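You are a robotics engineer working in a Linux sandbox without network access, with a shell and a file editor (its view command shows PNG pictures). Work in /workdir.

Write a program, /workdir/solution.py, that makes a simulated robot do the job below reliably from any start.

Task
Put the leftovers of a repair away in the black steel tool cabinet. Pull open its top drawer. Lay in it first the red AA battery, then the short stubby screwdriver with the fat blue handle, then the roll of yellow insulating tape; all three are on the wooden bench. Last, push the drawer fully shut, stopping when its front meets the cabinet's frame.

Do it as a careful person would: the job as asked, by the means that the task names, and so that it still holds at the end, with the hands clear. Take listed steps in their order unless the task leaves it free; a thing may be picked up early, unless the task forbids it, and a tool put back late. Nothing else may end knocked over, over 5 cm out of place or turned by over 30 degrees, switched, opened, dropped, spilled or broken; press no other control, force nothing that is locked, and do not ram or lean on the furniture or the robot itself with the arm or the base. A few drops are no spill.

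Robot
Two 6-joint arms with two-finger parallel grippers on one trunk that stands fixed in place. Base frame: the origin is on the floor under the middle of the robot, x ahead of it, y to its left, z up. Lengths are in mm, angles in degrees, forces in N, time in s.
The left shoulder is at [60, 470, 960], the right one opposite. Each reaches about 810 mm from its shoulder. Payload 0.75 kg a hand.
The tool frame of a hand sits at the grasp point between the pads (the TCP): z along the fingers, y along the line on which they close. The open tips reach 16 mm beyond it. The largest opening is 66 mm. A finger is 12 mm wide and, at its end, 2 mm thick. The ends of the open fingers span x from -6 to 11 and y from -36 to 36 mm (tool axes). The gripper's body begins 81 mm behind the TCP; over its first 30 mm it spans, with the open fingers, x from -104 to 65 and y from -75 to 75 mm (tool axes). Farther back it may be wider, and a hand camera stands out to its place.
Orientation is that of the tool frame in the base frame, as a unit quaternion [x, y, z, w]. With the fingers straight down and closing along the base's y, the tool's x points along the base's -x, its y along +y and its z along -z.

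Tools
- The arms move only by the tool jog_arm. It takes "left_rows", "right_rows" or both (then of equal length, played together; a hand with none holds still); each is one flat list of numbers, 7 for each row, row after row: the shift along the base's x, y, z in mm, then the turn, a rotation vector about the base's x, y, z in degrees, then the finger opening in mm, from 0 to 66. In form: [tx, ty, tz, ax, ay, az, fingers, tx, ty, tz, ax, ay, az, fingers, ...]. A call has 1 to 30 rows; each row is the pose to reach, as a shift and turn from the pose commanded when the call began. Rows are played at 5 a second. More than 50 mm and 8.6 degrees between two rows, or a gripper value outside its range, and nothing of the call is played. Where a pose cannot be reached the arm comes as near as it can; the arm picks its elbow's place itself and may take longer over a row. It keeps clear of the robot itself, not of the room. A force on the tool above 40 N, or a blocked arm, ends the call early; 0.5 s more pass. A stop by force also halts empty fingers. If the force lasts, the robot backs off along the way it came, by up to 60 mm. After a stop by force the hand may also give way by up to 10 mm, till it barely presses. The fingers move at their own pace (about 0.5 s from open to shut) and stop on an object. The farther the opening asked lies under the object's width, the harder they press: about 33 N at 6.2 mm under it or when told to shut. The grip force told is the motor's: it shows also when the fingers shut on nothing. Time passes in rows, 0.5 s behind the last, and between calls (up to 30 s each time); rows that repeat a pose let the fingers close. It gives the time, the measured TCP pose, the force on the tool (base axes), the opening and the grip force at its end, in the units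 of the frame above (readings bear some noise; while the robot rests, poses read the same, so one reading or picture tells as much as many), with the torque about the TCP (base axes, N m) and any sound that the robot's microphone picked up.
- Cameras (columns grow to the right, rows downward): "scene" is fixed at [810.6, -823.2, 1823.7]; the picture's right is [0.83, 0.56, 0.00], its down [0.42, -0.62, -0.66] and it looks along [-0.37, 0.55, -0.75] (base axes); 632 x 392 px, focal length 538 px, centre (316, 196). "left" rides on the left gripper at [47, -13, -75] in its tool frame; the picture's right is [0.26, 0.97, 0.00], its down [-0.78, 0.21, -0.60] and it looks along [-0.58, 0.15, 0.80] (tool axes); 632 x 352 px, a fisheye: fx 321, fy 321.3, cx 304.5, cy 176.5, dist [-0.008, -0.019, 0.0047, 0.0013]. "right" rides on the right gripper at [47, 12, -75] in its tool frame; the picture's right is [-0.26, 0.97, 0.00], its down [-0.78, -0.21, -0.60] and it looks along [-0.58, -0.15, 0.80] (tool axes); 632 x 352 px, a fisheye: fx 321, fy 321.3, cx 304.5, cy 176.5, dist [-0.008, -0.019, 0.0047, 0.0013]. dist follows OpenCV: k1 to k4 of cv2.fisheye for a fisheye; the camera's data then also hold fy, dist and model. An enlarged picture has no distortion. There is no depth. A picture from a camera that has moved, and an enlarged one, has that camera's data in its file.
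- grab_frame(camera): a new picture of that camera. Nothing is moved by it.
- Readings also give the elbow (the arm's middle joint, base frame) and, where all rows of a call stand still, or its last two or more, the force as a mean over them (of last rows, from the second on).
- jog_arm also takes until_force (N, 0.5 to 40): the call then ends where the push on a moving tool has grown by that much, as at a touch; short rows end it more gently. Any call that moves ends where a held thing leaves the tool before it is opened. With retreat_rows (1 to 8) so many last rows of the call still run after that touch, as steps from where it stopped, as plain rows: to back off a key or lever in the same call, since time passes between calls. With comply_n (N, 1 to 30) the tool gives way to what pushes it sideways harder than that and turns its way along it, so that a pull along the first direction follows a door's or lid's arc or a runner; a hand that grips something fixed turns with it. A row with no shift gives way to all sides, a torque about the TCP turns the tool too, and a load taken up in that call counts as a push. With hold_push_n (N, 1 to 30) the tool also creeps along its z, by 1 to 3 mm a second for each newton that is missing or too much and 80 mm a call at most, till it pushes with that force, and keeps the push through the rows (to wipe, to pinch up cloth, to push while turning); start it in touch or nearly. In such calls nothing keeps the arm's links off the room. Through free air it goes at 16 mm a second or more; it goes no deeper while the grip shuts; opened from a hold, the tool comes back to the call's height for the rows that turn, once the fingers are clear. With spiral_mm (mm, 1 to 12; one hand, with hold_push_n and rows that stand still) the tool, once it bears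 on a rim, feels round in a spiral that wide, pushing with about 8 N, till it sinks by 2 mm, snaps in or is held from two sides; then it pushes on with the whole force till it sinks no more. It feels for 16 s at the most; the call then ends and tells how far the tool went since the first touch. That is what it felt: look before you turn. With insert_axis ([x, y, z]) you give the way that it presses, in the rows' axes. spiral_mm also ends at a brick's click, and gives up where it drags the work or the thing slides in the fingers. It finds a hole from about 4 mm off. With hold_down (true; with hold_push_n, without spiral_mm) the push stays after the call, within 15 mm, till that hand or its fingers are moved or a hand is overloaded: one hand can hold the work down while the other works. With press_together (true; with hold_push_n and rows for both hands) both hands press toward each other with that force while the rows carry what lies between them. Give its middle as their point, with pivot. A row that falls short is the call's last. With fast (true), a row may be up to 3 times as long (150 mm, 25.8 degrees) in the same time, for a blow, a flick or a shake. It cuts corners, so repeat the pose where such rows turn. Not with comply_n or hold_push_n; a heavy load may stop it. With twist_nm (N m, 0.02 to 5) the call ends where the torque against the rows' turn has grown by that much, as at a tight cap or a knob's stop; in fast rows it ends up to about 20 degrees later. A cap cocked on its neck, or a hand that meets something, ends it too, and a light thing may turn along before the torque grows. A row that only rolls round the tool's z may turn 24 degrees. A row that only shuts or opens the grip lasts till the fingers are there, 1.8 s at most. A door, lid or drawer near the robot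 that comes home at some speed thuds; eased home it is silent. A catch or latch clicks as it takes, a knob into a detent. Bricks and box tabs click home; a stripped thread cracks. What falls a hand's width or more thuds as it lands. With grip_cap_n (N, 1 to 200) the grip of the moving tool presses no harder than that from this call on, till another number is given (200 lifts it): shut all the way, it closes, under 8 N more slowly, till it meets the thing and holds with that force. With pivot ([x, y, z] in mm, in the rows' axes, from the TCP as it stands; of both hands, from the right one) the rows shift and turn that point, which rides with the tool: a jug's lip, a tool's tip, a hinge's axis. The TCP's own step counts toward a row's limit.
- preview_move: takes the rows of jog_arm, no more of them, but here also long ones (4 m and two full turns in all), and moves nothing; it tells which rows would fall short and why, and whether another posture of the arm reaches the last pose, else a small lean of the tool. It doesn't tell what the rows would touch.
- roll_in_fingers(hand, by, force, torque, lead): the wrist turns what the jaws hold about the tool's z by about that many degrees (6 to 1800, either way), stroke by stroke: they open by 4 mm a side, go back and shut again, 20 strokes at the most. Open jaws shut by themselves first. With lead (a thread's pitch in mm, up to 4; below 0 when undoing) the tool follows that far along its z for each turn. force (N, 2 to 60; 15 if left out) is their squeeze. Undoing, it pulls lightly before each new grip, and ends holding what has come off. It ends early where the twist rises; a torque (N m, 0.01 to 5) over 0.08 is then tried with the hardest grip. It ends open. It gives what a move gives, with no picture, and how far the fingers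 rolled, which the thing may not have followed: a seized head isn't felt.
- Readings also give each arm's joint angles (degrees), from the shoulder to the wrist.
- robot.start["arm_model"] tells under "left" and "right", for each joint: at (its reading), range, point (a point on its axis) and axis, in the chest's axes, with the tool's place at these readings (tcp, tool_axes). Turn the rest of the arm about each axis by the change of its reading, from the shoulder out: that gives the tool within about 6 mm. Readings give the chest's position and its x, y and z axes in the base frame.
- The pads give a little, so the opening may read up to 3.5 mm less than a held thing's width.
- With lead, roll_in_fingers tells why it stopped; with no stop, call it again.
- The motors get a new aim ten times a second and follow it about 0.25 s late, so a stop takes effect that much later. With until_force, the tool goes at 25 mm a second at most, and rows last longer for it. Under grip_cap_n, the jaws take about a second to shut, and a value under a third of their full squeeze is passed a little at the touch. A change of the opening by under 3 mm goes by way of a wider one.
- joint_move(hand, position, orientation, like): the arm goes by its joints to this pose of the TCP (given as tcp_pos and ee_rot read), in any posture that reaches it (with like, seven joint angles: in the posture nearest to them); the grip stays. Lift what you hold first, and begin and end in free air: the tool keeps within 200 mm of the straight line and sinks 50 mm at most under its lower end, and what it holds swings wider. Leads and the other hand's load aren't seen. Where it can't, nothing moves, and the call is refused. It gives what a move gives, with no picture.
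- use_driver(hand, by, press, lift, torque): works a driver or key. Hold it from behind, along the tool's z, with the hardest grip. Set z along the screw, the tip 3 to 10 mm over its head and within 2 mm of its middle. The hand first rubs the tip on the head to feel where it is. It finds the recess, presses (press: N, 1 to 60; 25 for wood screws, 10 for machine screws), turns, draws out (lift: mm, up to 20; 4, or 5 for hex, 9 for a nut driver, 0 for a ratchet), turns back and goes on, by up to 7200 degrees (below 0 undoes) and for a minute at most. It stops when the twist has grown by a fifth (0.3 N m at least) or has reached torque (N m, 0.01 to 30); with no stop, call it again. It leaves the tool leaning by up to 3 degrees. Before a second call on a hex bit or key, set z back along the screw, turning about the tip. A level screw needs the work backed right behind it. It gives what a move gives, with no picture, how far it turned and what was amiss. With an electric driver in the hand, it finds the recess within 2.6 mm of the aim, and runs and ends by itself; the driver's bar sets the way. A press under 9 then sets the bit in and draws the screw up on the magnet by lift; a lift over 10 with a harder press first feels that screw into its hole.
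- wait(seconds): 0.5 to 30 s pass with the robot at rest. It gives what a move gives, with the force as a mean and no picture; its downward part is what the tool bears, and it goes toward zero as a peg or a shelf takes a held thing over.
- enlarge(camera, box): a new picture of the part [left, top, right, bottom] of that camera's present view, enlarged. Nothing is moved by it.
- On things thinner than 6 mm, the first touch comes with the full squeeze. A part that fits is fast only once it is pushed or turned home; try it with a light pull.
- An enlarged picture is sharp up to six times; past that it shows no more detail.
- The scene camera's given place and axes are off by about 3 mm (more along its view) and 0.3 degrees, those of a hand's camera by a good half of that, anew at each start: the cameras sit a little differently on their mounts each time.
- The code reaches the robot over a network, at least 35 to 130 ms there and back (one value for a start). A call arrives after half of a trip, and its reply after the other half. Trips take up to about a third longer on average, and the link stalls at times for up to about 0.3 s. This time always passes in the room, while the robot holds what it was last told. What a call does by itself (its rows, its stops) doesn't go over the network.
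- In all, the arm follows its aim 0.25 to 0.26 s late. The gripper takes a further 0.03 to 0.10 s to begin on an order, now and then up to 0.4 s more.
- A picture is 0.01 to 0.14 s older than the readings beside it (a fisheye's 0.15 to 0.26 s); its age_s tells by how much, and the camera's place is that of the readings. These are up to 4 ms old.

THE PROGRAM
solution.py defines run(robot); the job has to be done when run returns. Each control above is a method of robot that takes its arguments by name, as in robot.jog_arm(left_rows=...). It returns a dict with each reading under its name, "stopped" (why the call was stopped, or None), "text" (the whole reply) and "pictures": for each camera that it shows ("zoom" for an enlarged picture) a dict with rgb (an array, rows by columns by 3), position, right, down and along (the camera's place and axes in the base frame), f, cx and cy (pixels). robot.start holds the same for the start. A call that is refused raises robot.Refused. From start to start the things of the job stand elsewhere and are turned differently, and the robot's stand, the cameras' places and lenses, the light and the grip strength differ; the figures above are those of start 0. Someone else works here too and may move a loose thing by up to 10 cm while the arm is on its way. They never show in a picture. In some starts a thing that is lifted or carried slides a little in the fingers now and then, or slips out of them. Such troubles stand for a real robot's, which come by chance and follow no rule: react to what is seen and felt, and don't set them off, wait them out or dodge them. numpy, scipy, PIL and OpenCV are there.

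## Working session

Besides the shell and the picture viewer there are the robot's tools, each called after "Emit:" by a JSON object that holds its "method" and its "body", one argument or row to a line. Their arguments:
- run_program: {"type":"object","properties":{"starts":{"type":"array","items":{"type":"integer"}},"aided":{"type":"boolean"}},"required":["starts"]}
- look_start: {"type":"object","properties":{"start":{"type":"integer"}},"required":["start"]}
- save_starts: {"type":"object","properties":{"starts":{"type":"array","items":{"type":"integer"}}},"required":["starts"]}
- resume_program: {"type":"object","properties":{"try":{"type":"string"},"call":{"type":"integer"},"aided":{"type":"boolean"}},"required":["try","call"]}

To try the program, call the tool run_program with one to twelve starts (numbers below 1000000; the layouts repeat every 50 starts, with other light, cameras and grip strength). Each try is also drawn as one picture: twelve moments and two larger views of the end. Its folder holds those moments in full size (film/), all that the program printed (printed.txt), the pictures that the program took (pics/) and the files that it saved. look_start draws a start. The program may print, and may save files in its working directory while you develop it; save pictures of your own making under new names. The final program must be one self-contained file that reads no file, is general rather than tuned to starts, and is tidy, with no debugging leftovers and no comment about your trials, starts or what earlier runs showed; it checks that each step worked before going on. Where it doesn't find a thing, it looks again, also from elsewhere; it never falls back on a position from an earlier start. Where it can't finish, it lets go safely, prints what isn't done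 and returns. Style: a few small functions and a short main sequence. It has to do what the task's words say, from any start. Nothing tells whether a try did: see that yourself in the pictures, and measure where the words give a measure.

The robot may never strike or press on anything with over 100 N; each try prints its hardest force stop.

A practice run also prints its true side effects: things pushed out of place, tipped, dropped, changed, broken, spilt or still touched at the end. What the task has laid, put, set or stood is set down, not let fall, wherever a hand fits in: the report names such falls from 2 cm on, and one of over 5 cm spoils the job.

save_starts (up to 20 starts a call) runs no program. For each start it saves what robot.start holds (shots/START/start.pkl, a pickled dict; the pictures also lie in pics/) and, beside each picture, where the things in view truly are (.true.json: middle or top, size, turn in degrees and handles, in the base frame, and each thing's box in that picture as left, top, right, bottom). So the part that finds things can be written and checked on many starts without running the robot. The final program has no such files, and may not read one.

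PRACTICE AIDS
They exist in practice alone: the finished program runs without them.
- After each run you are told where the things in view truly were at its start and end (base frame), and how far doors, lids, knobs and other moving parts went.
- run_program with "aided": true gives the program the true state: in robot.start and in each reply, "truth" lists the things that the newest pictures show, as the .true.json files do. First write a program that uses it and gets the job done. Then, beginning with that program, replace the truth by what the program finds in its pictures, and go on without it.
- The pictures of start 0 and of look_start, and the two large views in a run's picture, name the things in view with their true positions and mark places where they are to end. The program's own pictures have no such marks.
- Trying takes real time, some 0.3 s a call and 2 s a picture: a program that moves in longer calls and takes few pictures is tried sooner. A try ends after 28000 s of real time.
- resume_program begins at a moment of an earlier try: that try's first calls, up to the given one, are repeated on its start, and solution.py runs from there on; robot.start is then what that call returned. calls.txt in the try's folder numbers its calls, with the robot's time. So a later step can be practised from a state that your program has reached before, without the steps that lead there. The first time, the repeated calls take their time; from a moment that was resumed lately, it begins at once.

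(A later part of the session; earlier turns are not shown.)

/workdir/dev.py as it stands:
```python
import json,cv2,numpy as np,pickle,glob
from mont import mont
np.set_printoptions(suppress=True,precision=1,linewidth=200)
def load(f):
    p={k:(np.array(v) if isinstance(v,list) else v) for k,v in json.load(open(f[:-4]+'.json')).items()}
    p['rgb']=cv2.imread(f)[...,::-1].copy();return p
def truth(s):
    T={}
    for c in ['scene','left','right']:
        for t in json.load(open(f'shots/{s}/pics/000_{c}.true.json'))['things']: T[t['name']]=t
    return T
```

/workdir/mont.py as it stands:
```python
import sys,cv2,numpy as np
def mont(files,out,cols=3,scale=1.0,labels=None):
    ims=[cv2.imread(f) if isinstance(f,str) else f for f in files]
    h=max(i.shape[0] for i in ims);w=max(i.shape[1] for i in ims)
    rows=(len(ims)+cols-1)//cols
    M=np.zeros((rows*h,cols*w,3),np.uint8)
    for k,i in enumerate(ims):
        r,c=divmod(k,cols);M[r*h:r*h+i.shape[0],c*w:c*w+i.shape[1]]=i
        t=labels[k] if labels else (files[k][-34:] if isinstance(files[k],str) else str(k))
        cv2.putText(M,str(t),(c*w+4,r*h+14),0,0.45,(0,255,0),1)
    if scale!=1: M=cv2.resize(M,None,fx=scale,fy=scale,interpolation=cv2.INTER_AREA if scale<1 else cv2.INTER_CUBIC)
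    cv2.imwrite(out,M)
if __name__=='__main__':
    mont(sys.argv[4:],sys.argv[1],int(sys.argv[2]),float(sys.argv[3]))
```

```bash
cd /workdir && cat dbg.py && cat sm.py lg.py rg.sh && ls runs | tail -20 && python3 sm.py 020
```

```text
# ======== development logging ========
import pickle as _pk, traceback as _tb
np.set_printoptions(suppress=True,precision=1,linewidth=200)
_LOG=[];_T={};_S={'t':0,'n':0}
def _log(*a): _LOG.append(f"[{_S['n']} {_S['t']:.0f}s] "+' '.join(str(x) for x in a))
def _fmt(x):
    if isinstance(x,Item):return x.name
    if isinstance(x,Arm):return x.side
    if isinstance(x,np.ndarray):return str(x) if x.size<10 else f'<{x.shape}>'
    if isinstance(x,(tuple,list)):return '('+','.join(_fmt(y) for y in x)+')' if len(x)<5 else '[..]'
    if isinstance(x,(float,np.floating)):return f'{x:.2f}'
    if isinstance(x,dict) or callable(x) or isinstance(x,Job):return '.'
    return str(x)
def _wrap(owner,name,extra=None):
    f=owner[name] if isinstance(owner,dict) else getattr(owner,name)
    def g(*a,**k):
        r=f(*a,**k);_log(name.upper(),' '.join(_fmt(x) for x in a),'->',_fmt(r),extra(a,r) if extra else '');return r
    if isinstance(owner,dict):owner[name]=g
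    else:setattr(owner,name,g)
def _tr(item):
    t=_T.get({'battery':'aa battery','screwdriver':'stubby screwdriver','tape':'insulating tape'}[item.name])
    return f"TRUE {t.get('handles',[t['centre']])[0]} {t.get('yaw')} tilt {t.get('tilt')}" if t else ''
def _dr(*a):
    t=_T.get('top drawer cabinet drawer');return f"TRUE {t['handles'][0]} {t['now']}" if t else ''
_G=globals()
_wrap(_G,'find_cabinet',lambda a,r:(_dr(),None if r is None else _fmt((pull_score(a[0],r[None])[0],side_score(a[0],r[None])[0]))));_wrap(_G,'find_drawer',_dr);_wrap(_G,'find_pull');_wrap(_G,'fit')
_wrap(_G,'detect',lambda a,r:_tr(a[1]))
_cal=joint_offsets
def joint_offsets(*a):
    n=len(_LOG);r=_cal(*a);k=sum('DETECT' in l and '-> None' not in l for l in _LOG[n:]);del _LOG[n:];_log('CALIBRATE',_fmt(r),k,'sightings');return r
for _n in ['plan_lay','plan_grasp','lay','locate','sight']:_wrap(Job,_n)
_wrap(Job,'pick',lambda a,r:a[1].holds(a[2]))
_wrap(Job,'put_away',lambda a,r:_tr(a[1]))
def _sv(a,r):
    j=a[0];_pk.dump(dict(offsets=j.left.offsets,places={i.name:p for i,p in j.places.items()})|{k:v for k,v in vars(j).items() if k not in('robot','left','right','places')},open(f"state{_S['n']}.pkl",'wb'));return len(j.contents)
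_wrap(Job,'survey_drawer',_sv)
_wrap(Job,'shows_in_drawer');_wrap(Arm,'feel',lambda a,r:f'at {a[0].pose} F {a[0].force}');_wrap(Arm,'settle',lambda a,r:f'off {a[0].pose-a[1]}');_wrap(Arm,'grip',lambda a,r:f'{a[0].gap} at {a[0].pose[:3]}')
class _R:
    def __init__(s,r):s.r=r;s.start=r.start;s.Refused=r.Refused
    def __getattr__(s,n):
        def f(**k):
            _S['n']+=1
            r=getattr(s.r,n)(**k);_S['t']=r.get('time_s',_S['t'])
            for t in r.get('truth') or []:_T[t['name']]=t
            if n=='jog_arm':
                h='left' if 'left_rows' in k else 'right';rows=k[h+'_rows']
                ex=[l for l in r['text'].split('\n') if not l.startswith(('left_','right_','chest','time_s','left joints','right joints','stops so far'))]
                _log('  jog',h[0],len(rows)//7,np.array(rows[-7:-4]),'->',np.array(r[h+'_tcp_pos']),'F',np.array(r[h+'_wrist_force']).round().astype(int),'gap',r[h+'_finger_gap'],'q',np.array(r[h+'_joint angles'])[3:].round().astype(int),*(['!!',ex] if ex else []))
            return r
        return f
_ph=Job.pull_handle
def _short(s): _ph(s);raise Unfinished('short')
_run=run
def run(robot):
    try:_run(_R(robot))
    except Exception:_log(_tb.format_exc());print(_tb.format_exc()[-600:])
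    open('log.txt','w').write('\n'.join(_LOG)+'\n')
def _overlay(pics,H,sl,tag,pts=None):
    ims=[]
    for p in pics:
        im=(255*(cv2.resize(p['rgb'][...,::-1],None,fx=1.5,fy=1.5,interpolation=cv2.INTER_CUBIC)/255.)**.7).astype('u1')
        for P,c in [(grid([-sl],range(-292,293,8),[795]),(0,0,255)),(grid([32-sl],range(-292,293,8),[800]),(0,255,0)),(grid([30],range(-292,340,8),[838]),(255,0,0)),(grid(range(-198,300,8),[350],[850]),(0,255,255)),(grid(np.arange(55-sl,56,8),[299],[788]),(255,0,255))]:
            for u in project(p,to_base(H,P)):cv2.circle(im,tuple(((u+.5)*1.5).astype(int).tolist()),1,c,-1)
        if pts is not None and len(pts):
            for u in project(p,pts[::3]):cv2.circle(im,tuple(((u+.5)*1.5).astype(int).tolist()),0,(255,255,0),-1)
        ims.append(im[:,200:750] if 'mount' in p else im)
    cv2.imwrite(f"ov{_S['n']:03d}_{tag}.png",np.hstack(ims))
_fc=find_cabinet
def find_cabinet(*a):
    r=_fc(*a);_overlay(a[0],a[1] if r is None else r,0,'cab');return r
_fs=find_drawer
def find_drawer(*a):
    r=_fs(*a);_overlay(a[0],np.r_[a[1][:3],(a[1] if r is None else r)[3]],a[2] if r is None else np.linalg.norm((r-a[1])[:2]),'slide');return r
"""short summary of runs"""
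import sys,re,glob,numpy as np
for d in sorted(glob.glob(f'runs/{sys.argv[1]}*/log.txt')):
    L=open(d).read();pr=open(d.replace('log.txt','printed.txt')).read().strip()
    n=lambda p:len(re.findall(p,L))
    print(d[5:-8],'| sights',n('SIGHT'),'none',n(r'SIGHT.*-> None'),'| picks',n('PICK'),'fail',n(r'PICK.*False'),'| lays',n(r'\] LAY'),'lost',n(r'\] LAY.*-> None'),'| shows-not',n('SHOWS.*False'),'| stops',n('!!.*stopped'),'| heard',re.findall(r'heard: ([\w ]+)',L),'| gaps',re.findall(r'GRIP \w+ 0 -> None ([1-9][\d.]+)',L),pr)
    for l in L.split('\n'):
        if '!!' in l and 'passed its limit' not in l and 'click' not in l: print('    ',re.sub(r'\s+',' ',l)[:260])
import sys,re,glob
pat=sys.argv[2] if len(sys.argv)>2 else 'CALIB|FIND_|FEEL|GRIP left 0|PUT_AWAY|SIGHT|!!|Error|File|-> None TRUE'
for d in sorted(glob.glob(f'runs/{sys.argv[1]}*/log.txt')):
    print('==',d)
    for l in open(d):
        if re.search(pat,l):
            l=re.sub(r'\s+',' ',l).replace('[ ','[').replace('. ',' ').replace(' ]',']').replace('(the readings are from after the stop)','').replace('; the commanded pose is now the measured one','')
            print(l[:int(sys.argv[3]) if len(sys.argv)>3 else 260])
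#!/bin/bash
awk -F'[[ ]' -v a=$2 -v b=$3 '($2>=a&&$2<=b)' runs/$1/log.txt | tr -s ' ' | cut -c1-${4:-170}
017_start13
017_start14
017_start3
017_start6
017_start7
017_start8
017_start9
018_start1
018_start11
018_start7
019_start1
019_start11
019_start13
019_start3
020_start12
020_start14
020_start6
020_start7
020_start8
020_start9
020_start12 | sights 3 none 0 | picks 3 fail 0 | lays 3 lost 0 | shows-not 0 | stops 0 | heard ['click'] | gaps ['25.8', '12.9', '34.0', '60.8'] 
020_start14 | sights 8 none 0 | picks 8 fail 2 | lays 6 lost 0 | shows-not 0 | stops 1 | heard ['click'] | gaps ['25.4', '13.5', '13.3', '33.5', '33.5', '58.8', '59.3'] 
020_start6 | sights 3 none 0 | picks 3 fail 0 | lays 3 lost 0 | shows-not 0 | stops 0 | heard ['click'] | gaps ['25.5', '13.1', '33.8', '61.0'] 
020_start7 | sights 3 none 0 | picks 3 fail 0 | lays 3 lost 0 | shows-not 0 | stops 0 | heard ['click'] | gaps ['23.9', '13.1', '34.4', '60.6'] 
020_start8 | sights 3 none 0 | picks 3 fail 0 | lays 3 lost 0 | shows-not 0 | stops 0 | heard ['click'] | gaps ['24.6', '13.1', '34.3', '59.2'] 
     [87 110s] jog r 3 [0. 0. 0.] -> [ 459.6 -170.6 784.3] F [ 2 2 -3] gap 61.9 q [ 119 -143 73 83] !! ["right hand out of reach, approached as far as the arm can: row 1 (row 1: the arm can't take that pose from this posture; short by 0.0 mm and 3.0 degrees)"]
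020_start9 | sights 4 none 0 | picks 4 fail 1 | lays 3 lost 0 | shows-not 0 | stops 1 | heard ['click'] | gaps ['25.9', '13.2', '34.3', '60.7'] 
```

```bash
cd /workdir && python3 lg.py 020_start9 'PICK|SIGHT|LOCATE|DETECT.*-> \[|!!' 230; python3 lg.py 020_start14 'PICK|SIGHT|LOCATE|!!' 230
```

```text
== runs/020_start9/log.txt
[5 5s] DETECT  battery 850  -> [464.7 291 856.3 227.5] TRUE [463.0, 293.0, 857.0] 47.0 tilt 0 
[5 5s] DETECT  screwdriver 850  -> [535.7 165.3 866.7 2.9] TRUE [538.0, 170.0, 866.0] 2.0 tilt 0 
[5 5s] DETECT  tape 850  -> [681.2 137.4 859.8 0.5] TRUE [682.0, 142.0, 859.0] -145.0 tilt 0 
[122 181s] DETECT  battery 850  -> [464.9 291.1 856.5 47.6] TRUE [463.0, 293.0, 857.0] 47.0 tilt 0 
[122 181s] DETECT  screwdriver 850  -> [535.7 165.4 866.7 2.8] TRUE [538.0, 170.0, 866.0] 2.0 tilt 0 
[122 181s] DETECT  tape 850  -> [681.1 137.6 859.9 0.5] TRUE [682.0, 142.0, 859.0] -145.0 tilt 0 
[124 181s] DETECT  battery 850  -> [464.6 291.4 856.3 47.6] TRUE [463.0, 293.0, 857.0] 47.0 tilt 0 
[124 181s] LOCATE  battery [464.9 291.1 856.5] -> ([464.6 291.4 856.3 47.6],850) 
[132 205s] DETECT  battery 850  47.64 -> [473.8 309.7 855.2 47.4] TRUE [463.0, 293.0, 857.0] 47.0 tilt 0 
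[132 205s] SIGHT  left battery [464.6 291.4 856.3 47.6] 850 -> ([473.8 309.7 855.2 47.4],[469.3 305.1 864.4 46.2 0 45]) 
[144 217s] jog l 3 [0 0 0.] -> [465.1 310.7 866.1] F [-5 5 0] gap 13.2 q [107 -52 59 118] !! ['stopped in row 1 (left hand): the force on the tool passed its limit at 40 N '] 
[145 219s] PICK  left battery [469.3 305.1 864.4 46.2 0 45] -> None True 
[183 279s] DETECT  screwdriver 850  -> [535.7 165.5 866.7 2.1] TRUE [538.0, 170.0, 866.0] 2.0 tilt 0 
[183 279s] DETECT  tape 850  -> [681.2 137.7 859.8 0.5] TRUE [682.0, 142.0, 859.0] -145.0 tilt 0 
[185 279s] DETECT  screwdriver 850  -> [535.9 165.4 866.7 362.4] TRUE [538.0, 170.0, 866.0] 2.0 tilt 0 
[185 279s] LOCATE  screwdriver [535.7 165.5 866.7] -> ([535.9 165.4 866.7 362.4],850) 
[193 297s] DETECT  screwdriver 850  362.44 -> [536.1 211.7 875.4 362] TRUE [581.0, 218.0, 866.0] 8.0 tilt 0 
[198 311s] DETECT  screwdriver 850  362.02 -> [537.6 214.6 875.6 363.8] TRUE [581.0, 218.0, 866.0] 8.0 tilt 0 
[198 311s] SIGHT  left screwdriver [535.9 165.4 866.7 362.4] 850 -> ([537.6 214.6 875.6 363.8],[539.7 214.7 876 1.5 0 30]) 
[214 327s] PICK  left screwdriver [539.7 214.7 876 1.5 0 30] -> None False 
[219 332s] DETECT  screwdriver 850  -> [578 213.2 866.5 9.4] TRUE [581.0, 218.0, 866.0] 8.0 tilt 0 
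[219 332s] LOCATE  screwdriver [536.5 216.1 850] -> ([578 213.2 866.5 9.4],850) 
[226 347s] DETECT  screwdriver 850  9.39 -> [573 218.5 869.1 6.9] TRUE [581.0, 218.0, 866.0] 8.0 tilt 0 
[226 347s] SIGHT  left screwdriver [578 213.2 866.5 9.4] 850 -> ([573 218.5 869.1 6.9],[575 218.8 869.5 8.6 0 30]) 
[239 360s] PICK  left screwdriver [575 218.8 869.5 8.6 0 30] -> None True 
[275 413s] DETECT  tape 850  -> [681.3 137.8 859.8 0.2] TRUE [682.0, 142.0, 859.0] -145.0 tilt 0 
[277 413s] DETECT  tape 850  -> [681.5 137.9 859.8 0.2] TRUE [682.0, 142.0, 859.0] -145.0 tilt 0 
[277 413s] LOCATE  tape [681.3 137.8 859.8] -> ([681.5 137.9 859.8 0.2],850) 
[283 424s] DETECT  tape 850  0.20 -> [682.5 141.1 862.4 0.1] TRUE [682.0, 142.0, 859.0] -145.0 tilt 0 
[283 424s] SIGHT  left tape [681.5 137.9 859.8 0.2] 850 -> ([682.5 141.1 862.4 0.1],[679 142.9 869.1 -28.1 0 45]) 
[301 442s] PICK  left tape [679 142.9 869.1 -28.1 0 45] -> None True 
[368 553s] jog r 1 [1.5 0 0] -> [617.2 -174 788.1] F [-12 -7 8] gap 13.8 q [91 -155 52 77] !! ['heard: click'] 
== runs/020_start14/log.txt
[126 178s] LOCATE  battery [467.9 86.7 856.5] -> ([468.2 86.6 856.6 142.6],850) 
[161 229s] SIGHT  right battery [468.2 86.6 856.6 142.6] 850 -> ([470.8 100.9 851.4 145.1],[468.1 94.8 863.3 131.2 -27 20]) 
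[174 243s] PICK  right battery [468.1 94.8 863.3 131.2 -27 20] -> None False 
[177 248s] jog r 3 [0.6 -0.7 11.3] -> [469.3 86.2 909.9] F [-1 -1 2] gap 11.6 q [31 15 60 -90] !! ['stopped in row 3 (right hand): the force on the tool passed its limit at 40 N '] 
[181 250s] LOCATE  battery [467.2 93 850] -> ([490.1 117 856.5 143.2],850) 
[197 278s] SIGHT  left battery [490.1 117 856.5 143.2] 850 -> ([511.6 109.4 852.7 143.5],[509.5 111.1 863.2 -38.5 0 25]) 
[208 288s] PICK  left battery [509.5 111.1 863.2 -38.5 0 25] -> None True 
[226 308s] LOCATE  battery [391.5 80.9 850] -> ([383.1 81.3 856.3 243.3],850) 
[235 330s] SIGHT  right battery [383.1 81.3 856.3 243.3] 850 -> ([390.8 97 851.4 241.4],[389.6 94.6 861.8 62.1 0 25]) 
[249 343s] PICK  right battery [389.6 94.6 861.8 62.1 0 25] -> None False 
[254 347s] LOCATE  battery [387.7 92.1 850] -> ([447.7 129 856.4 36.3],850) 
[261 355s] SIGHT  right battery [447.7 129 856.4 36.3] 850 -> ([462.5 147.6 849.6 36.7],[458 143.2 859.5 39.6 3 42.5]) 
[275 369s] PICK  right battery [458 143.2 859.5 39.6 3 42.5] -> None True 
[313 422s] LOCATE  screwdriver [567.2 220.3 867.2] -> ([567.3 220.4 867.4 213.2],850) 
[320 431s] SIGHT  left screwdriver [567.3 220.4 867.4 213.2] 850 -> ([583.5 219.5 862.6 213],[585.2 220.6 863 33.8 0 25]) 
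[335 445s] PICK  left screwdriver [585.2 220.6 863 33.8 0 25] -> None True 
[361 479s] LOCATE  screwdriver [390.5 77.5 850] -> ([379.3 88.4 867.1 61.4],850) 
[370 495s] SIGHT  right screwdriver [379.3 88.4 867.1 61.4] 850 -> ([378.8 86.5 868.8 67.1],[379.8 88.2 869.3 60.2 0 25]) 
[390 513s] PICK  right screwdriver [379.8 88.2 869.3 60.2 0 25] -> None True 
[428 565s] LOCATE  tape [674.3 164.2 860.1] -> ([674.8 164.4 860.5 -0.4],850) 
[436 575s] SIGHT  left tape [674.8 164.4 860.5 -0.4] 850 -> ([687.6 158.3 861.7 0.2],[684.7 159.7 869.2 -26.4 0 37.5]) 
[453 592s] PICK  left tape [684.7 159.7 869.2 -26.4 0 37.5] -> None True 
[478 623s] LOCATE  tape [392.6 83.1 850] -> ([375.2 82.7 860.5 -0],850) 
[487 638s] SIGHT  right tape [375.2 82.7 860.5 -0] 850 -> ([378.1 89 860.7 -0.1],[377.3 87.7 868.7 60.3 0 25]) 
[504 656s] PICK  right tape [377.3 87.7 868.7 60.3 0 25] -> None True 
[570 768s] jog r 1 [1.5 -0 0] -> [510.1 -171.2 787.9] F [-9 -8 10] gap 13.9 q [112 -148 68 81] !! ['heard: click'] 
```

```bash
cd /workdir && ls runs/020_start9/pics | head -80; ./rg.sh 020_start9 186 216 200
```

```text
000_left.json
000_left.png
000_right.json
000_right.png
000_scene.json
000_scene.png
001_scene.json
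001_scene.png
004_scene.json
004_scene.png
005_scene.json
005_scene.png
006_zoom.json
006_zoom.png
010_left.json
010_left.png
013_left.json
013_left.png
017_left.json
017_left.png
020_left.json
020_left.png
024_left.json
024_left.png
027_left.json
027_left.png
031_left.json
031_left.png
034_left.json
034_left.png
039_left.json
039_left.png
043_left.json
043_left.png
047_left.json
047_left.png
060_right.json
060_right.png
132_left.json
132_left.png
135_left.json
135_left.png
138_left.json
138_left.png
141_left.json
141_left.png
145_left.json
145_left.png
146_scene.json
146_scene.png
147_zoom.json
147_zoom.png
148_scene.json
148_scene.png
149_zoom.json
149_zoom.png
157_left.json
157_left.png
158_zoom.json
158_zoom.png
199_left.json
199_left.png
202_left.json
202_left.png
205_left.json
205_left.png
209_left.json
209_left.png
212_left.json
212_left.png
213_scene.json
213_scene.png
214_zoom.json
214_zoom.png
215_scene.json
215_scene.png
216_zoom.json
216_zoom.png
224_left.json
224_left.png
[186 281s] jog r 1 [ 1.6 0.8 -5.3] -> [ 340.3 -590.1 1023.7] F [-6 2 -2] gap 0.2 q [107 0 83 -23]
[186 281s] PLAN_LAY . left screwdriver -> ([ 374.1 -132.3 755.4 -62.5 0. 30. ],[ 373.1 -130.5 755. -62.5]) 
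[186 281s] PLAN_GRASP . left screwdriver [535.9 165.4 866.7 362.4] 850 -> [538. 165.5 867.1 2.4 0. 30. ] 
[187 293s] jog l 9 [106.5 111.4 30.4] -> [487.9 158.8 944.1] F [ 13 -14 -1] gap 65.9 q [ 86 -27 52 57]
[188 294s] jog l 3 [ 1.9 6. -45.8] -> [491.1 166.2 920.5] F [ 0 -1 5] gap 65.9 q [ 89 -28 48 59]
[189 295s] jog l 1 [-1. -2.6 -0.2] -> [490.5 165.5 918.7] F [-4 1 4] gap 65.9 q [ 89 -27 48 59]
[190 296s] jog l 1 [ 0.1 -1.5 1.5] -> [491.1 164.9 918.7] F [-2 2 4] gap 65.9 q [ 89 -28 48 59]
[190 296s] SETTLE left [489.2 163.4 922.1 2.4 0. 30. ] -> None off [ 0.5 0.9 -1.5 0.1 -0.3 0.2]
[193 297s] FIT . screwdriver <(288, 3)> 867 362.44 -> (0.91,[536.1 211.7 875.4 362. ]) 
[193 297s] DETECT . screwdriver 850 . 362.44 -> [536.1 211.7 875.4 362. ] TRUE [581.0, 218.0, 866.0] 8.0 tilt 0
[193 297s] PLAN_LAY . left screwdriver -> ([ 374.1 -132.3 755.4 -62.5 0. 30. ],[ 373.1 -130.5 755. -62.5]) 
[193 297s] PLAN_GRASP . left screwdriver [536.1 211.7 875.4 362. ] 850 -> [538.2 211.7 875.8 1.5 0. 30. ] 
[194 309s] jog l 3 [ 1.7 47.3 50.7] -> [491.9 208.1 953.6] F [ 13 -11 -1] gap 65.9 q [ 94 -25 48 52]
[195 310s] jog l 3 [ -1.7 3.4 -44.4] -> [490.2 211.5 928.7] F [ 1 -2 5] gap 65.9 q [ 97 -26 45 53]
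[195 310s] SETTLE left [489.4 210.4 930.8 1.5 0. 30. ] -> None off [-0.6 0.5 -0.4 -0.1 0.2 -0.5]
[198 311s] FIT . screwdriver <(299, 3)> 867 362.02 -> (1.33,[537.6 214.6 875.6 363.8]) 
[198 311s] DETECT . screwdriver 850 . 362.02 -> [537.6 214.6 875.6 363.8] TRUE [581.0, 218.0, 866.0] 8.0 tilt 0
[198 311s] SIGHT . left screwdriver [535.9 165.4 866.7 362.4] 850 -> ([537.6 214.6 875.6 363.8],[539.7 214.7 876. 1.5 0. 30. ]) 
[199 313s] jog l 5 [ 51.3 4.8 -15.5] -> [538.3 220.1 907.1] F [-12 8 1] gap 57.7 q [ 89 -24 44 48]
[200 314s] jog l 2 [ 2.8 -4.3 -7.4] -> [542.8 216.7 900.9] F [-9 6 2] gap 57.7 q [ 88 -24 42 48]
[201 316s] jog l 3 [ -1.8 -0.8 -12.8] -> [544.4 214.6 891.5] F [ 1 -1 6] gap 57.7 q [ 89 -26 40 51]
[202 316s] jog l 1 [-3.4 1.3 -4.9] -> [541.6 215.8 886.3] F [ 2 -1 6] gap 57.7 q [ 90 -26 40 50]
[202 316s] SETTLE left [539.7 214.7 888. 1.5 0. 30. ] -> None off [ 0.4 0.1 -0.1 0.1 -0.2 0.2]
[202 316s] SETTLE left [539.7 214.7 885. 1.5 0. 30. ] -> None off [ 0.4 0.1 2.9 0.1 -0.2 0.2]
[203 317s] jog l 1 [ 0.7 2.2 -2.6] -> [540.6 215.9 884.2] F [ 2 -2 5] gap 57.7 q [ 90 -26 39 50]
[204 318s] jog l 1 [ 0.4 0.3 -2.5] -> [541.2 216.6 880.4] F [ 2 -2 6] gap 57.7 q [ 91 -27 38 52]
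[205 319s] jog l 1 [-0.3 -0.3 -2.3] -> [541.8 216.4 879.2] F [ 2 -1 5] gap 57.7 q [ 92 -27 37 52]
[206 320s] jog l 1 [-1. 0. -2.2] -> [539.7 215.7 875.6] F [ 2 -3 5] gap 57.7 q [ 92 -27 36 52]
[207 321s] jog l 1 [ 0.6 1. -2. ] -> [540. 215.5 874.3] F [ 1 -2 6] gap 57.7 q [ 93 -27 35 52]
[208 321s] jog l 1 [ 0.2 1.3 -1.8] -> [540.2 217.3 872.2] F [ 1 -1 7] gap 57.7 q [ 93 -28 34 53]
[209 322s] jog l 1 [-0.3 -0.3 -1.6] -> [539.5 218.1 869.3] F [ 3 -5 8] gap 58.0 q [ 94 -28 33 53]
[210 323s] jog l 1 [ 0.1 -0.8 -1.3] -> [539.6 217.9 869.2] F [ 3 -5 10] gap 58.4 q [ 94 -28 33 53]
[211 324s] jog l 1 [-0.1 -0.6 -1.3] -> [539.7 218. 869.7] F [ 0 -4 12] gap 58.5 q [ 95 -28 32 54]
[212 325s] jog l 1 [-1. -1.2 -1. ] -> [539.8 218. 869.8] F [-1 -1 10] gap 58.4 q [ 95 -29 32 54]
[212 325s] FEEL left (0,0,-22) 12 -> True at [538.4 216.8 871.2 0.2 -2.6 32.3] F [-1. -0.9 10.2]
[213 326s] jog l 1 [ 0.9 -0.7 6.4] -> [537.7 218.1 870. ] F [-11 9 1] gap 57.6 q [ 94 -27 33 53]
[214 327s] jog l 3 [0. 0. 0.] -> [537.9 217.3 870.4] F [-6 3 4] gap 0.1 q [ 94 -27 34 53]
[214 327s] GRIP left 0 -> None 0.1 at [536.5 216.1 871.8]
[214 327s] PICK . left screwdriver [539.7 214.7 876. 1.5 0. 30. ] -> None False
[215 329s] jog l 3 [0. 0. 0.] -> [538.4 217.6 870.7] F [0 0 1] gap 12.1 q [ 94 -28 34 53]
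[215 329s] GRIP left 12.10 -> None 12.1 at [537. 216.4 872.1]
[216 331s] jog l 6 [ 2.7 -1.8 57.6] -> [538.9 215.6 906.5] F [ 6 -3 -7] gap 12.1 q [ 91 -24 38 49]
```

```bash
cd /workdir && ls runs/020_start9/pics | grep png | sed -n 38,50p; P=runs/020_start9/pics; python3 mont.py tmp/m.png 2 1 $P/224_left.png $P/225_zoom.png $(ls $P/*_left.png | awk -F/ '$NF>"225"' | head -1) $(ls $P/*_zoom.png | awk -F/ '$NF>"226"' | head -1)
```

```text
215_scene.png
216_zoom.png
224_left.png
225_zoom.png
230_left.png
231_zoom.png
252_scene.png
253_zoom.png
259_left.png
260_zoom.png
298_left.png
301_left.png
304_left.png
```

View /workdir/tmp/m.png

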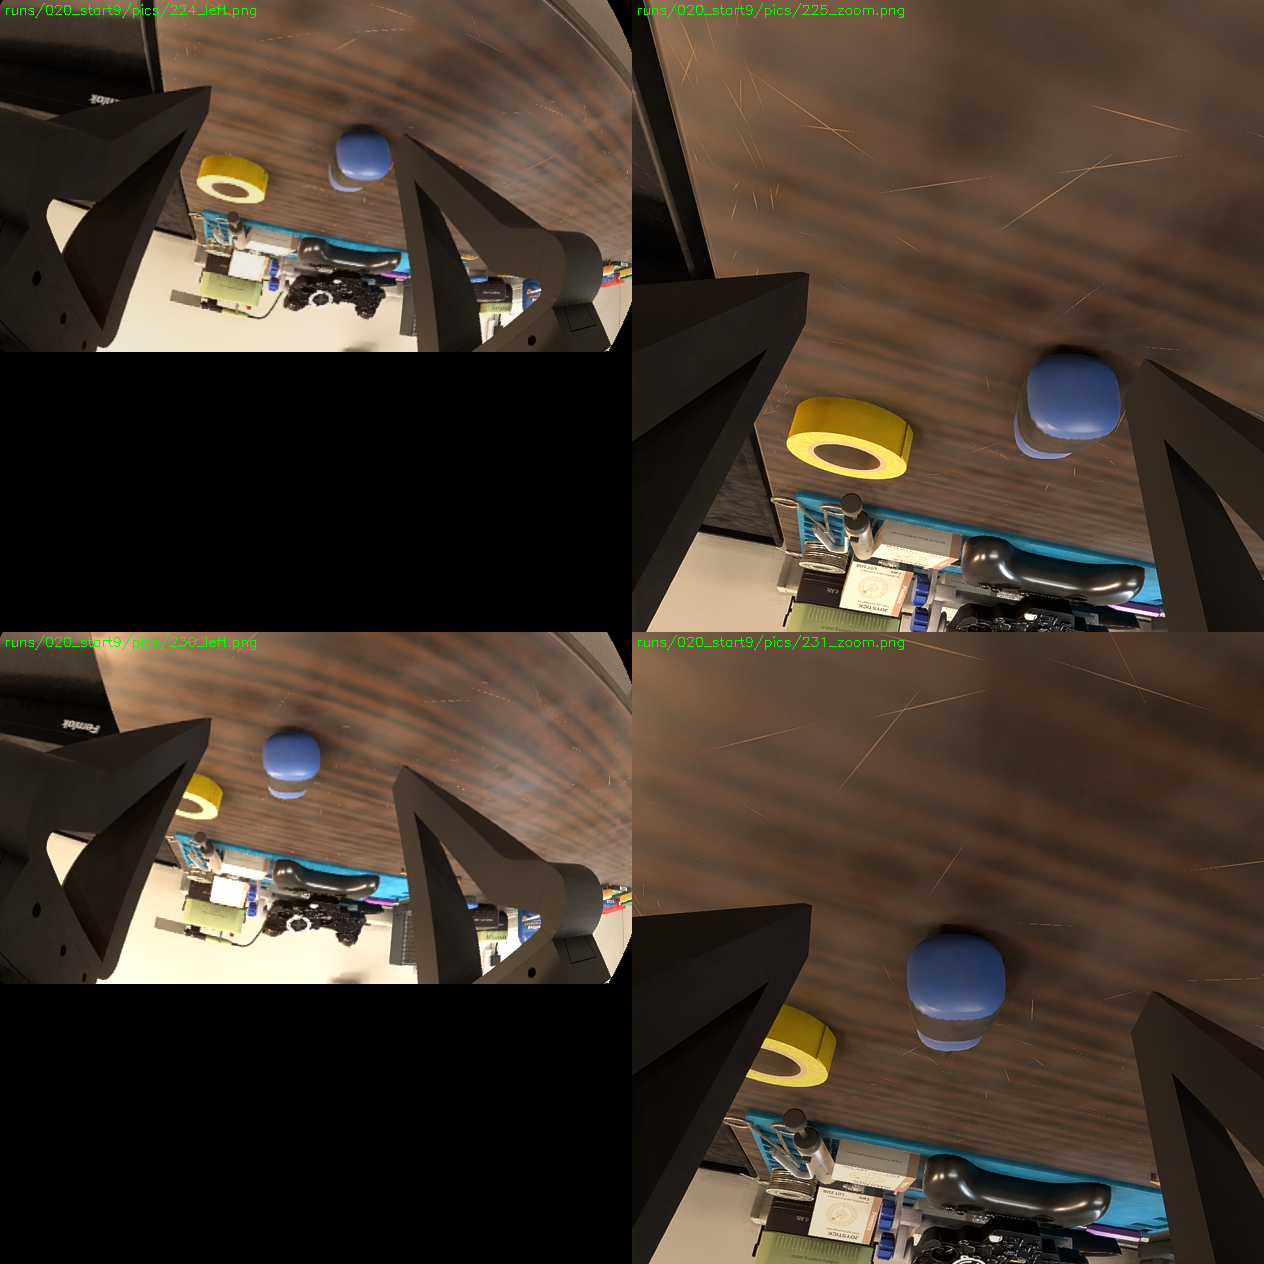

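```bash
cd /workdir && ./rg.sh 020_start14 150 181 190 | grep -v PLAN_LAY; echo ......; ./rg.sh 020_start14 226 275 190 | grep -v PLAN_LAY; cat off.py
```

```text
[151 215s] jog r 7 [-55.3 42.3 19.9] -> [ 266.7 -0.5 1008.7] F [ -9 -24 -9] gap 65.8 q [56 -4 91 45]
[153 216s] CALIBRATE [-0.1 0.2 -0.3 2.2 0.1 -0.9] 8 sightings
[153 216s] PLAN_GRASP . right battery [468.2 86.6 856.6 142.6] 850 -> [465.4 80.6 868.5 131.2 -27. 20. ] 
[154 224s] jog r 21 [223.5 41.6 -72.6] -> [486.8 42. 933.3] F [-7 -7 2] gap 65.8 q [ 14 18 80 -90]
[155 225s] jog r 2 [ 6.1 3.6 -39.6] -> [493.3 43.8 879.5] F [21 19 1] gap 65.8 q [ 31 18 65 -94]
[156 226s] jog r 4 [-0.1 2.1 42.2] -> [494. 45.3 902.5] F [ 4 4 -8] gap 65.8 q [ 30 17 66 -94]
[157 227s] jog r 1 [1.4 2. 6. ] -> [494.7 48.4 914.1] F [28 27 2] gap 65.8 q [ 30 18 66 -94]
[158 228s] jog r 1 [ 0.8 -1.3 6. ] -> [495.5 48. 925.6] F [ 9 8 -2] gap 65.8 q [ 27 17 68 -93]
[158 228s] SETTLE right [490.6 51.9 923.5 131.2 -27. 20. ] -> None off [ 0.6 0.5 3.6 0.2 -0.1 -0.1]
[161 229s] FIT . battery <(450, 3)> 857 142.59 -> (0.51,[470.8 100.9 851.4 145.1]) 
[161 229s] DETECT . battery 850 . 142.59 -> [470.8 100.9 851.4 145.1] TRUE [475.0, 94.0, 857.0] -36.0 tilt 0
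[161 229s] SIGHT . right battery [468.2 86.6 856.6 142.6] 850 -> ([470.8 100.9 851.4 145.1],[468.1 94.8 863.3 131.2 -27. 20. ]) 
[162 231s] jog r 5 [-34.9 32.7 -47.5] -> [463.3 80.7 906.3] F [4 2 6] gap 36.3 q [ 32 16 62 -90]
[163 232s] jog r 4 [ 2.2 1.1 -20.1] -> [465. 81.6 884.2] F [-10 -14 1] gap 36.3 q [ 32 16 60 -90]
[164 234s] jog r 3 [ 2.2 1.4 -9.5] -> [465.2 82.6 872.1] F [-17 -22 2] gap 36.3 q [ 32 16 60 -90]
[165 235s] jog r 2 [1.3 1.5 0.7] -> [466.1 85.1 871.6] F [-26 -28 0] gap 36.3 q [ 30 17 60 -91]
[166 236s] jog r 2 [ 0.4 2.3 22.4] -> [466.6 84.8 871.6] F [ -9 -12 -6] gap 36.3 q [ 30 16 60 -91]
[167 236s] jog r 1 [4.7 5.1 2.7] -> [471.6 90.3 875.4] F [20 24 0] gap 36.3 q [ 30 16 58 -91]
[167 236s] SETTLE right [468.1 94.8 875.3 131.2 -27. 20. ] -> None off [-0.6 -0.7 1.3 -0.8 -2.2 0.2]
[168 237s] jog r 1 [ 0.8 -1.1 -4.3] -> [472.3 90. 872.1] F [17 19 0] gap 36.3 q [ 31 16 57 -91]
[168 237s] SETTLE right [468.1 94.8 872.3 131.2 -27. 20. ] -> None off [ 0.2 -1. 1. -0.6 -2.4 0.1]
[169 238s] jog r 1 [-0.1 0.1 -2.8] -> [472.6 90.2 872. ] F [23 28 2] gap 35.7 q [ 32 16 56 -91]
[170 239s] jog r 1 [ 0.1 -0.7 -2.8] -> [472.2 90.3 872.3] F [-4 -2 -2] gap 36.1 q [ 32 17 56 -92]
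[171 240s] jog r 1 [-1.6 0.6 -2.8] -> [472. 90.2 871.9] F [17 18 3] gap 35.7 q [ 32 17 56 -92]
[172 240s] jog r 1 [ 0. -0.3 -2.8] -> [471.9 90.3 872. ] F [19 21 4] gap 35.6 q [ 33 17 55 -92]
[172 240s] FEEL right (0,0,-22) 12 -> True at [468. 94.1 873.2 130.5 -30. 20.3] F [18.7 21.3 4.3]
[173 241s] jog r 1 [ 0.4 -0.2 7. ] -> [471.7 89.5 874.2] F [-16 -20 -4] gap 35.6 q [ 32 16 56 -92]
[174 243s] jog r 3 [0. 0. 0.] -> [471.2 89.1 875.5] F [-12 -15 -4] gap 0.0 q [ 32 16 56 -92]
[174 243s] GRIP right 0 -> None 0.0 at [467.2 93. 876.6]
[174 243s] PICK . right battery [468.1 94.8 863.3 131.2 -27. 20. ] -> None False
[175 245s] jog r 3 [0. 0. 0.] -> [470.9 88.8 875. ] F [-18 -20 -3] gap 11.6 q [ 32 16 57 -92]
[175 245s] GRIP right 12.00 -> None 11.6 at [466.9 92.7 876.1]
[176 247s] jog r 6 [-2.3 -3.1 43.2] -> [468.8 85.2 897.9] F [15 17 -4] gap 11.6 q [ 30 15 61 -90]
[177 248s] jog r 3 [ 0.6 -0.7 11.3] -> [469.3 86.2 909.9] F [-1 -1 2] gap 11.6 q [ 31 15 60 -90] !! ['stopped in row 3 (right hand): the force on the tool passed its limit at 40 N (the readi
[178 249s] jog r 2 [ 0.5 -1.4 2.9] -> [468.7 85. 902.9] F [19 23 3] gap 11.6 q [ 31 15 60 -90]
[179 250s] jog r 2 [-1.5 -2. 22. ] -> [467.1 83.2 912.2] F [14 18 -2] gap 11.6 q [ 31 15 62 -90]
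[181 250s] FIT . battery <(109, 3)> 857 None -> (0.33,[490.1 117. 856.5 143.2]) 
[181 250s] DETECT . battery 850 . -> [490.1 117. 856.5 143.2] TRUE [497.0, 124.0, 857.0] -36.0 tilt 69
[181 250s] LOCATE . battery [467.2 93. 850. ] -> ([490.1 117. 856.5 143.2],850) 
......
[226 308s] FIT . battery <(92, 3)> 857 None -> (0.54,[383.1 81.3 856.3 243.3]) 
[226 308s] DETECT . battery 850 . -> [383.1 81.3 856.3 243.3] TRUE [397.0, 91.0, 857.0] -119.0 tilt 39
[226 308s] LOCATE . battery [391.5 80.9 850. ] -> ([383.1 81.3 856.3 243.3],850) 
[227 315s] jog l 30 [-49. 492.5 108.7] -> [ 346.3 583.1 1043.8] F [15 4 4] gap 66.1 q [102 -3 88 -20]
[228 316s] jog l 1 [-16.2 11.3 -13.5] -> [ 329.6 594.3 1030.5] F [14 5 5] gap 66.1 q [106 -3 86 -18]
[228 316s] PLAN_GRASP . right battery [383.1 81.3 856.3 243.3] 850 -> [381.8 79. 866.8 62.1 0. 25. ] 
[229 324s] jog r 30 [148. 427.2 -68.1] -> [ 474.3 -174.1 968. ] F [-15 -12 -3] gap 65.8 q [81 -2 62 -8]
[230 327s] jog r 12 [-110.2 212.3 -27.5] -> [364.4 38. 938.5] F [-11 -19 -2] gap 65.8 q [68 -1 54 -3]
[231 328s] jog r 2 [ 1.3 -1.2 -17.4] -> [366.7 41. 927.7] F [2 5 7] gap 65.8 q [69 -1 52 -3]
[232 329s] jog r 1 [-0.8 -3.7 -5.4] -> [365.6 37.1 919.8] F [4 8 5] gap 65.8 q [70 0 51 -3]
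[232 329s] SETTLE right [361.6 40.7 921.8 62.1 0. 25. ] -> None off [-0.2 -0.1 -2.4 0.2 0.2 -0.1]
[235 330s] FIT . battery <(262, 3)> 857 243.34 -> (0.51,[390.8 97. 851.4 241.4]) 
[235 330s] DETECT . battery 850 . 243.34 -> [390.8 97. 851.4 241.4] TRUE [397.0, 91.0, 857.0] -119.0 tilt 39
[235 330s] SIGHT . right battery [383.1 81.3 856.3 243.3] 850 -> ([390.8 97. 851.4 241.4],[389.6 94.6 861.8 62.1 0. 25. ]) 
[236 332s] jog r 6 [ 27.5 54.4 -19.8] -> [395. 88.5 896. ] F [-16 -28 -3] gap 35.9 q [44 -1 61 -2]
[237 333s] jog r 2 [ -0.8 2.3 -10.5] -> [395.8 92.2 889.8] F [ 0 -1 4] gap 35.9 q [44 -1 60 -2]
[238 334s] jog r 3 [-0.7 0.3 -1.1] -> [393.3 91.6 868.2] F [14 24 1] gap 35.9 q [48 -1 55 -2]
[239 335s] jog r 1 [ 2.2 -0.7 9.5] -> [393.6 90.1 871.5] F [ -7 -11 -7] gap 35.9 q [47 -1 57 -2]
[240 335s] jog r 1 [0.8 1.1 3.1] -> [394.4 91.2 876.4] F [ -8 -13 -7] gap 35.9 q [46 -1 57 -2]
[240 335s] SETTLE right [389.6 94.6 873.8 62.1 0. 25. ] -> None off [-0. -0.1 1.9 -0. -0. -0.2]
[241 336s] jog r 1 [-0. 0.2 -4.9] -> [394.7 93.5 875.2] F [13 24 1] gap 35.9 q [47 -1 56 -2]
[242 337s] jog r 1 [-0.4 -2.2 -3.7] -> [394.3 91. 870.2] F [15 25 0] gap 35.9 q [48 -1 56 -3]
[242 337s] SETTLE right [389.6 94.6 870.8 62.1 0. 25. ] -> None off [-0. -0.3 -1.3 0.4 -0.1 0.1]
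[243 338s] jog r 1 [-0.1 0. -2.8] -> [393.8 90.1 867.6] F [14 25 0] gap 35.9 q [48 -1 55 -3]
[244 339s] jog r 1 [-0.6 1.4 -2.7] -> [394.4 90.6 866.8] F [15 25 1] gap 35.8 q [49 -1 54 -3]
[245 340s] jog r 1 [-0.6 0.3 -2.7] -> [394.6 91. 866.8] F [15 24 4] gap 35.9 q [49 -1 54 -3]
[246 340s] jog r 1 [-0.7 -0.2 -2.7] -> [394.6 91.1 866.8] F [15 22 5] gap 35.8 q [50 -1 53 -3]
[247 341s] jog r 1 [-0.6 -0.5 -2.7] -> [394.5 90.9 866.9] F [15 24 6] gap 35.8 q [50 -1 52 -3]
[247 341s] FEEL right (0,0,-22) 12 -> True at [390. 94.1 866.2 62.4 -0.2 26.4] F [14.9 23.6 6.4]
[248 342s] jog r 1 [0.3 0.1 7. ] -> [394.2 90.6 866.9] F [ 6 7 -3] gap 35.8 q [50 -1 53 -3]
[249 343s] jog r 3 [0. 0. 0.] -> [392.3 88.8 867. ] F [ -8 -16 -4] gap 0.0 q [50 -1 54 -3]
[249 343s] GRIP right 0 -> None 0.0 at [387.7 92.1 866.3]
[249 343s] PICK . right battery [389.6 94.6 861.8 62.1 0. 25. ] -> None False
[250 345s] jog r 3 [0. 0. 0.] -> [392.6 89.5 867.7] F [ 8 11 0] gap 12.2 q [50 -1 54 -3]
[250 345s] GRIP right 12.00 -> None 12.2 at [388. 92.7 867. ]
[251 346s] jog r 6 [ 0.7 0.4 46.3] -> [393.6 90.6 897.5] F [ 7 9 -5] gap 12.2 q [46 -1 59 -3]
[252 347s] jog r 2 [-0. -0.5 23.1] -> [394.4 90.8 919.9] F [-1 -3 -9] gap 12.2 q [41 -1 64 -3]
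[254 347s] FIT . battery <(132, 3)> 857 None -> (0.38,[447.7 129. 856.4 36.3]) 
[254 347s] DETECT . battery 850 . -> [447.7 129. 856.4 36.3] TRUE [464.0, 137.0, 857.0] -144.0 tilt 32
[254 347s] LOCATE . battery [387.7 92.1 850. ] -> ([447.7 129. 856.4 36.3],850) 
[255 348s] jog l 1 [0.2 0.1 0. ] -> [ 327.2 594.5 1031.2] F [7 3 2] gap 66.1 q [107 -2 86 -18]
[255 348s] PLAN_GRASP . right battery [447.7 129. 856.4 36.3] 850 -> [443.2 124.5 866.3 39.6 3. 42.5] 
[256 352s] jog r 7 [ 0.8 -10.3 23.5] -> [396.8 82.9 951.4] F [12 25 0] gap 66.0 q [ 67 -26 38 40]
[257 353s] jog r 3 [ -2. -2.6 -54.7] -> [392.8 82.4 928.4] F [0 6 6] gap 66.0 q [ 71 -28 34 42]
[258 354s] jog r 1 [ 1.8 -2. -4.5] -> [394.6 80.2 922.1] F [2 6 7] gap 66.0 q [ 72 -28 32 42]
[258 354s] SETTLE right [392.4 82.6 921.3 39.6 3. 42.5] -> None off [-0.4 -1. -1.5 0.3 0.2 0.6]
[261 355s] FIT . battery <(245, 3)> 857 36.27 -> (0.71,[462.5 147.6 849.6 36.7]) 
[261 355s] DETECT . battery 850 . 36.27 -> [462.5 147.6 849.6 36.7] TRUE [464.0, 137.0, 857.0] -144.0 tilt 32
[261 355s] SIGHT . right battery [447.7 129. 856.4 36.3] 850 -> ([462.5 147.6 849.6 36.7],[458. 143.2 859.5 39.6 3. 42.5]) 
[262 357s] jog r 8 [ 62.1 51.6 -24.5] -> [453.5 129.9 889.4] F [-19 -32 0] gap 35.8 q [ 35 -18 46 29]
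[263 358s] jog r 3 [ 3.7 4.4 -2.5] -> [459.1 133.4 886. ] F [-18 -32 -1] gap 35.8 q [ 29 -18 48 29]
[264 359s] jog r 3 [ -2. 1. -20.5] -> [458.9 134.3 869.1] F [-17 -31 2] gap 35.8 q [ 32 -19 45 30]
[265 360s] jog r 2 [ 0.3 2. 12.7] -> [459. 134.6 869.5] F [3 6 2] gap 35.8 q [ 30 -19 46 30]
[266 361s] jog r 2 [ 0.7 1.4 15.4] -> [458.6 135.8 870.3] F [ 7 12 -3] gap 35.8 q [ 30 -18 46 30]
[267 362s] jog r 1 [4.4 2.9 3.8] -> [461.4 138.9 874.3] F [ 0 3 -3] gap 35.8 q [ 30 -18 44 29]
[268 363s] jog r 1 [-2.2 2.3 -0.3] -> [461.6 140. 873.5] F [18 31 -2] gap 35.8 q [ 31 -18 43 30]
[268 363s] SETTLE right [458. 143.2 871.5 39.6 3. 42.5] -> None off [-0. -1. -0.4 0.4 0.9 1.9]
[268 363s] SETTLE right [458. 143.2 868.5 39.6 3. 42.5] -> None off [-0. -1. 2.6 0.4 0.9 1.9]
[269 364s] jog r 1 [ 0.2 -0.1 -2.8] -> [461.2 139.8 870.3] F [18 32 -1] gap 35.8 q [ 31 -19 43 30]
[270 364s] jog r 1 [ 1.9 -0.9 -2.8] -> [461.3 140.7 869.8] F [16 30 -2] gap 35.8 q [ 32 -19 42 30]
[271 365s] jog r 1 [ 0.2 -0.6 -2.8] -> [461.3 141.1 869.6] F [14 29 -1] gap 35.8 q [ 32 -19 42 30]
[272 366s] jog r 1 [ 0.2 -1. -2.8] -> [461.4 140.8 868.8] F [17 33 1] gap 35.9 q [ 32 -19 41 30]
[273 367s] jog r 1 [-0. -0.8 -2.8] -> [461.4 140.9 868.9] F [16 31 2] gap 36.0 q [ 33 -19 41 31]
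[273 367s] FEEL right (0,0,-22) 12 -> True at [457.9 142.9 866.5 40.4 3.9 45. ] F [15.5 31. 1.9]
[274 368s] jog r 1 [-0.5 0.4 7. ] -> [461.1 139.9 868.9] F [ 4 10 -4] gap 35.9 q [ 33 -19 41 31]
[275 369s] jog r 3 [0. 0. 0.] -> [461.2 138.6 871.5] F [ -8 -15 -4] gap 13.3 q [ 32 -19 42 30]
[275 369s] GRIP right 0 -> None 13.3 at [457.6 140.7 869.1]
[275 369s] PICK . right battery [458. 143.2 859.5 39.6 3. 42.5] -> None True
from dev import *
from main import *
import main
class FR:
    def __init__(s,start): s.start=pickle.load(open(f'shots/{start}/start.pkl','rb'))
def handpics(run,start,side='left'):
    r=FR(start);a=Arm(r,side);p=r.start['pictures'][side];p={k:np.array(v) if isinstance(v,list) else v for k,v in p.items()}
    pos,rot=a.forward(a.joints);mount=rot.inv().apply([p['position']-pos,*axes(p)])
    out=[]
    for f in sorted(glob.glob(f'{run}/pics/*_{side}.png'))[1:]:
        p=load(f);rot=Rot.from_matrix(axes(p).T@mount[1:]);pos=p['position']-rot.apply(mount[0])
        out.append(dict(p,joints=a.inverse(pos,rot,605.8),mount=mount,file=f))
    return a,out
```

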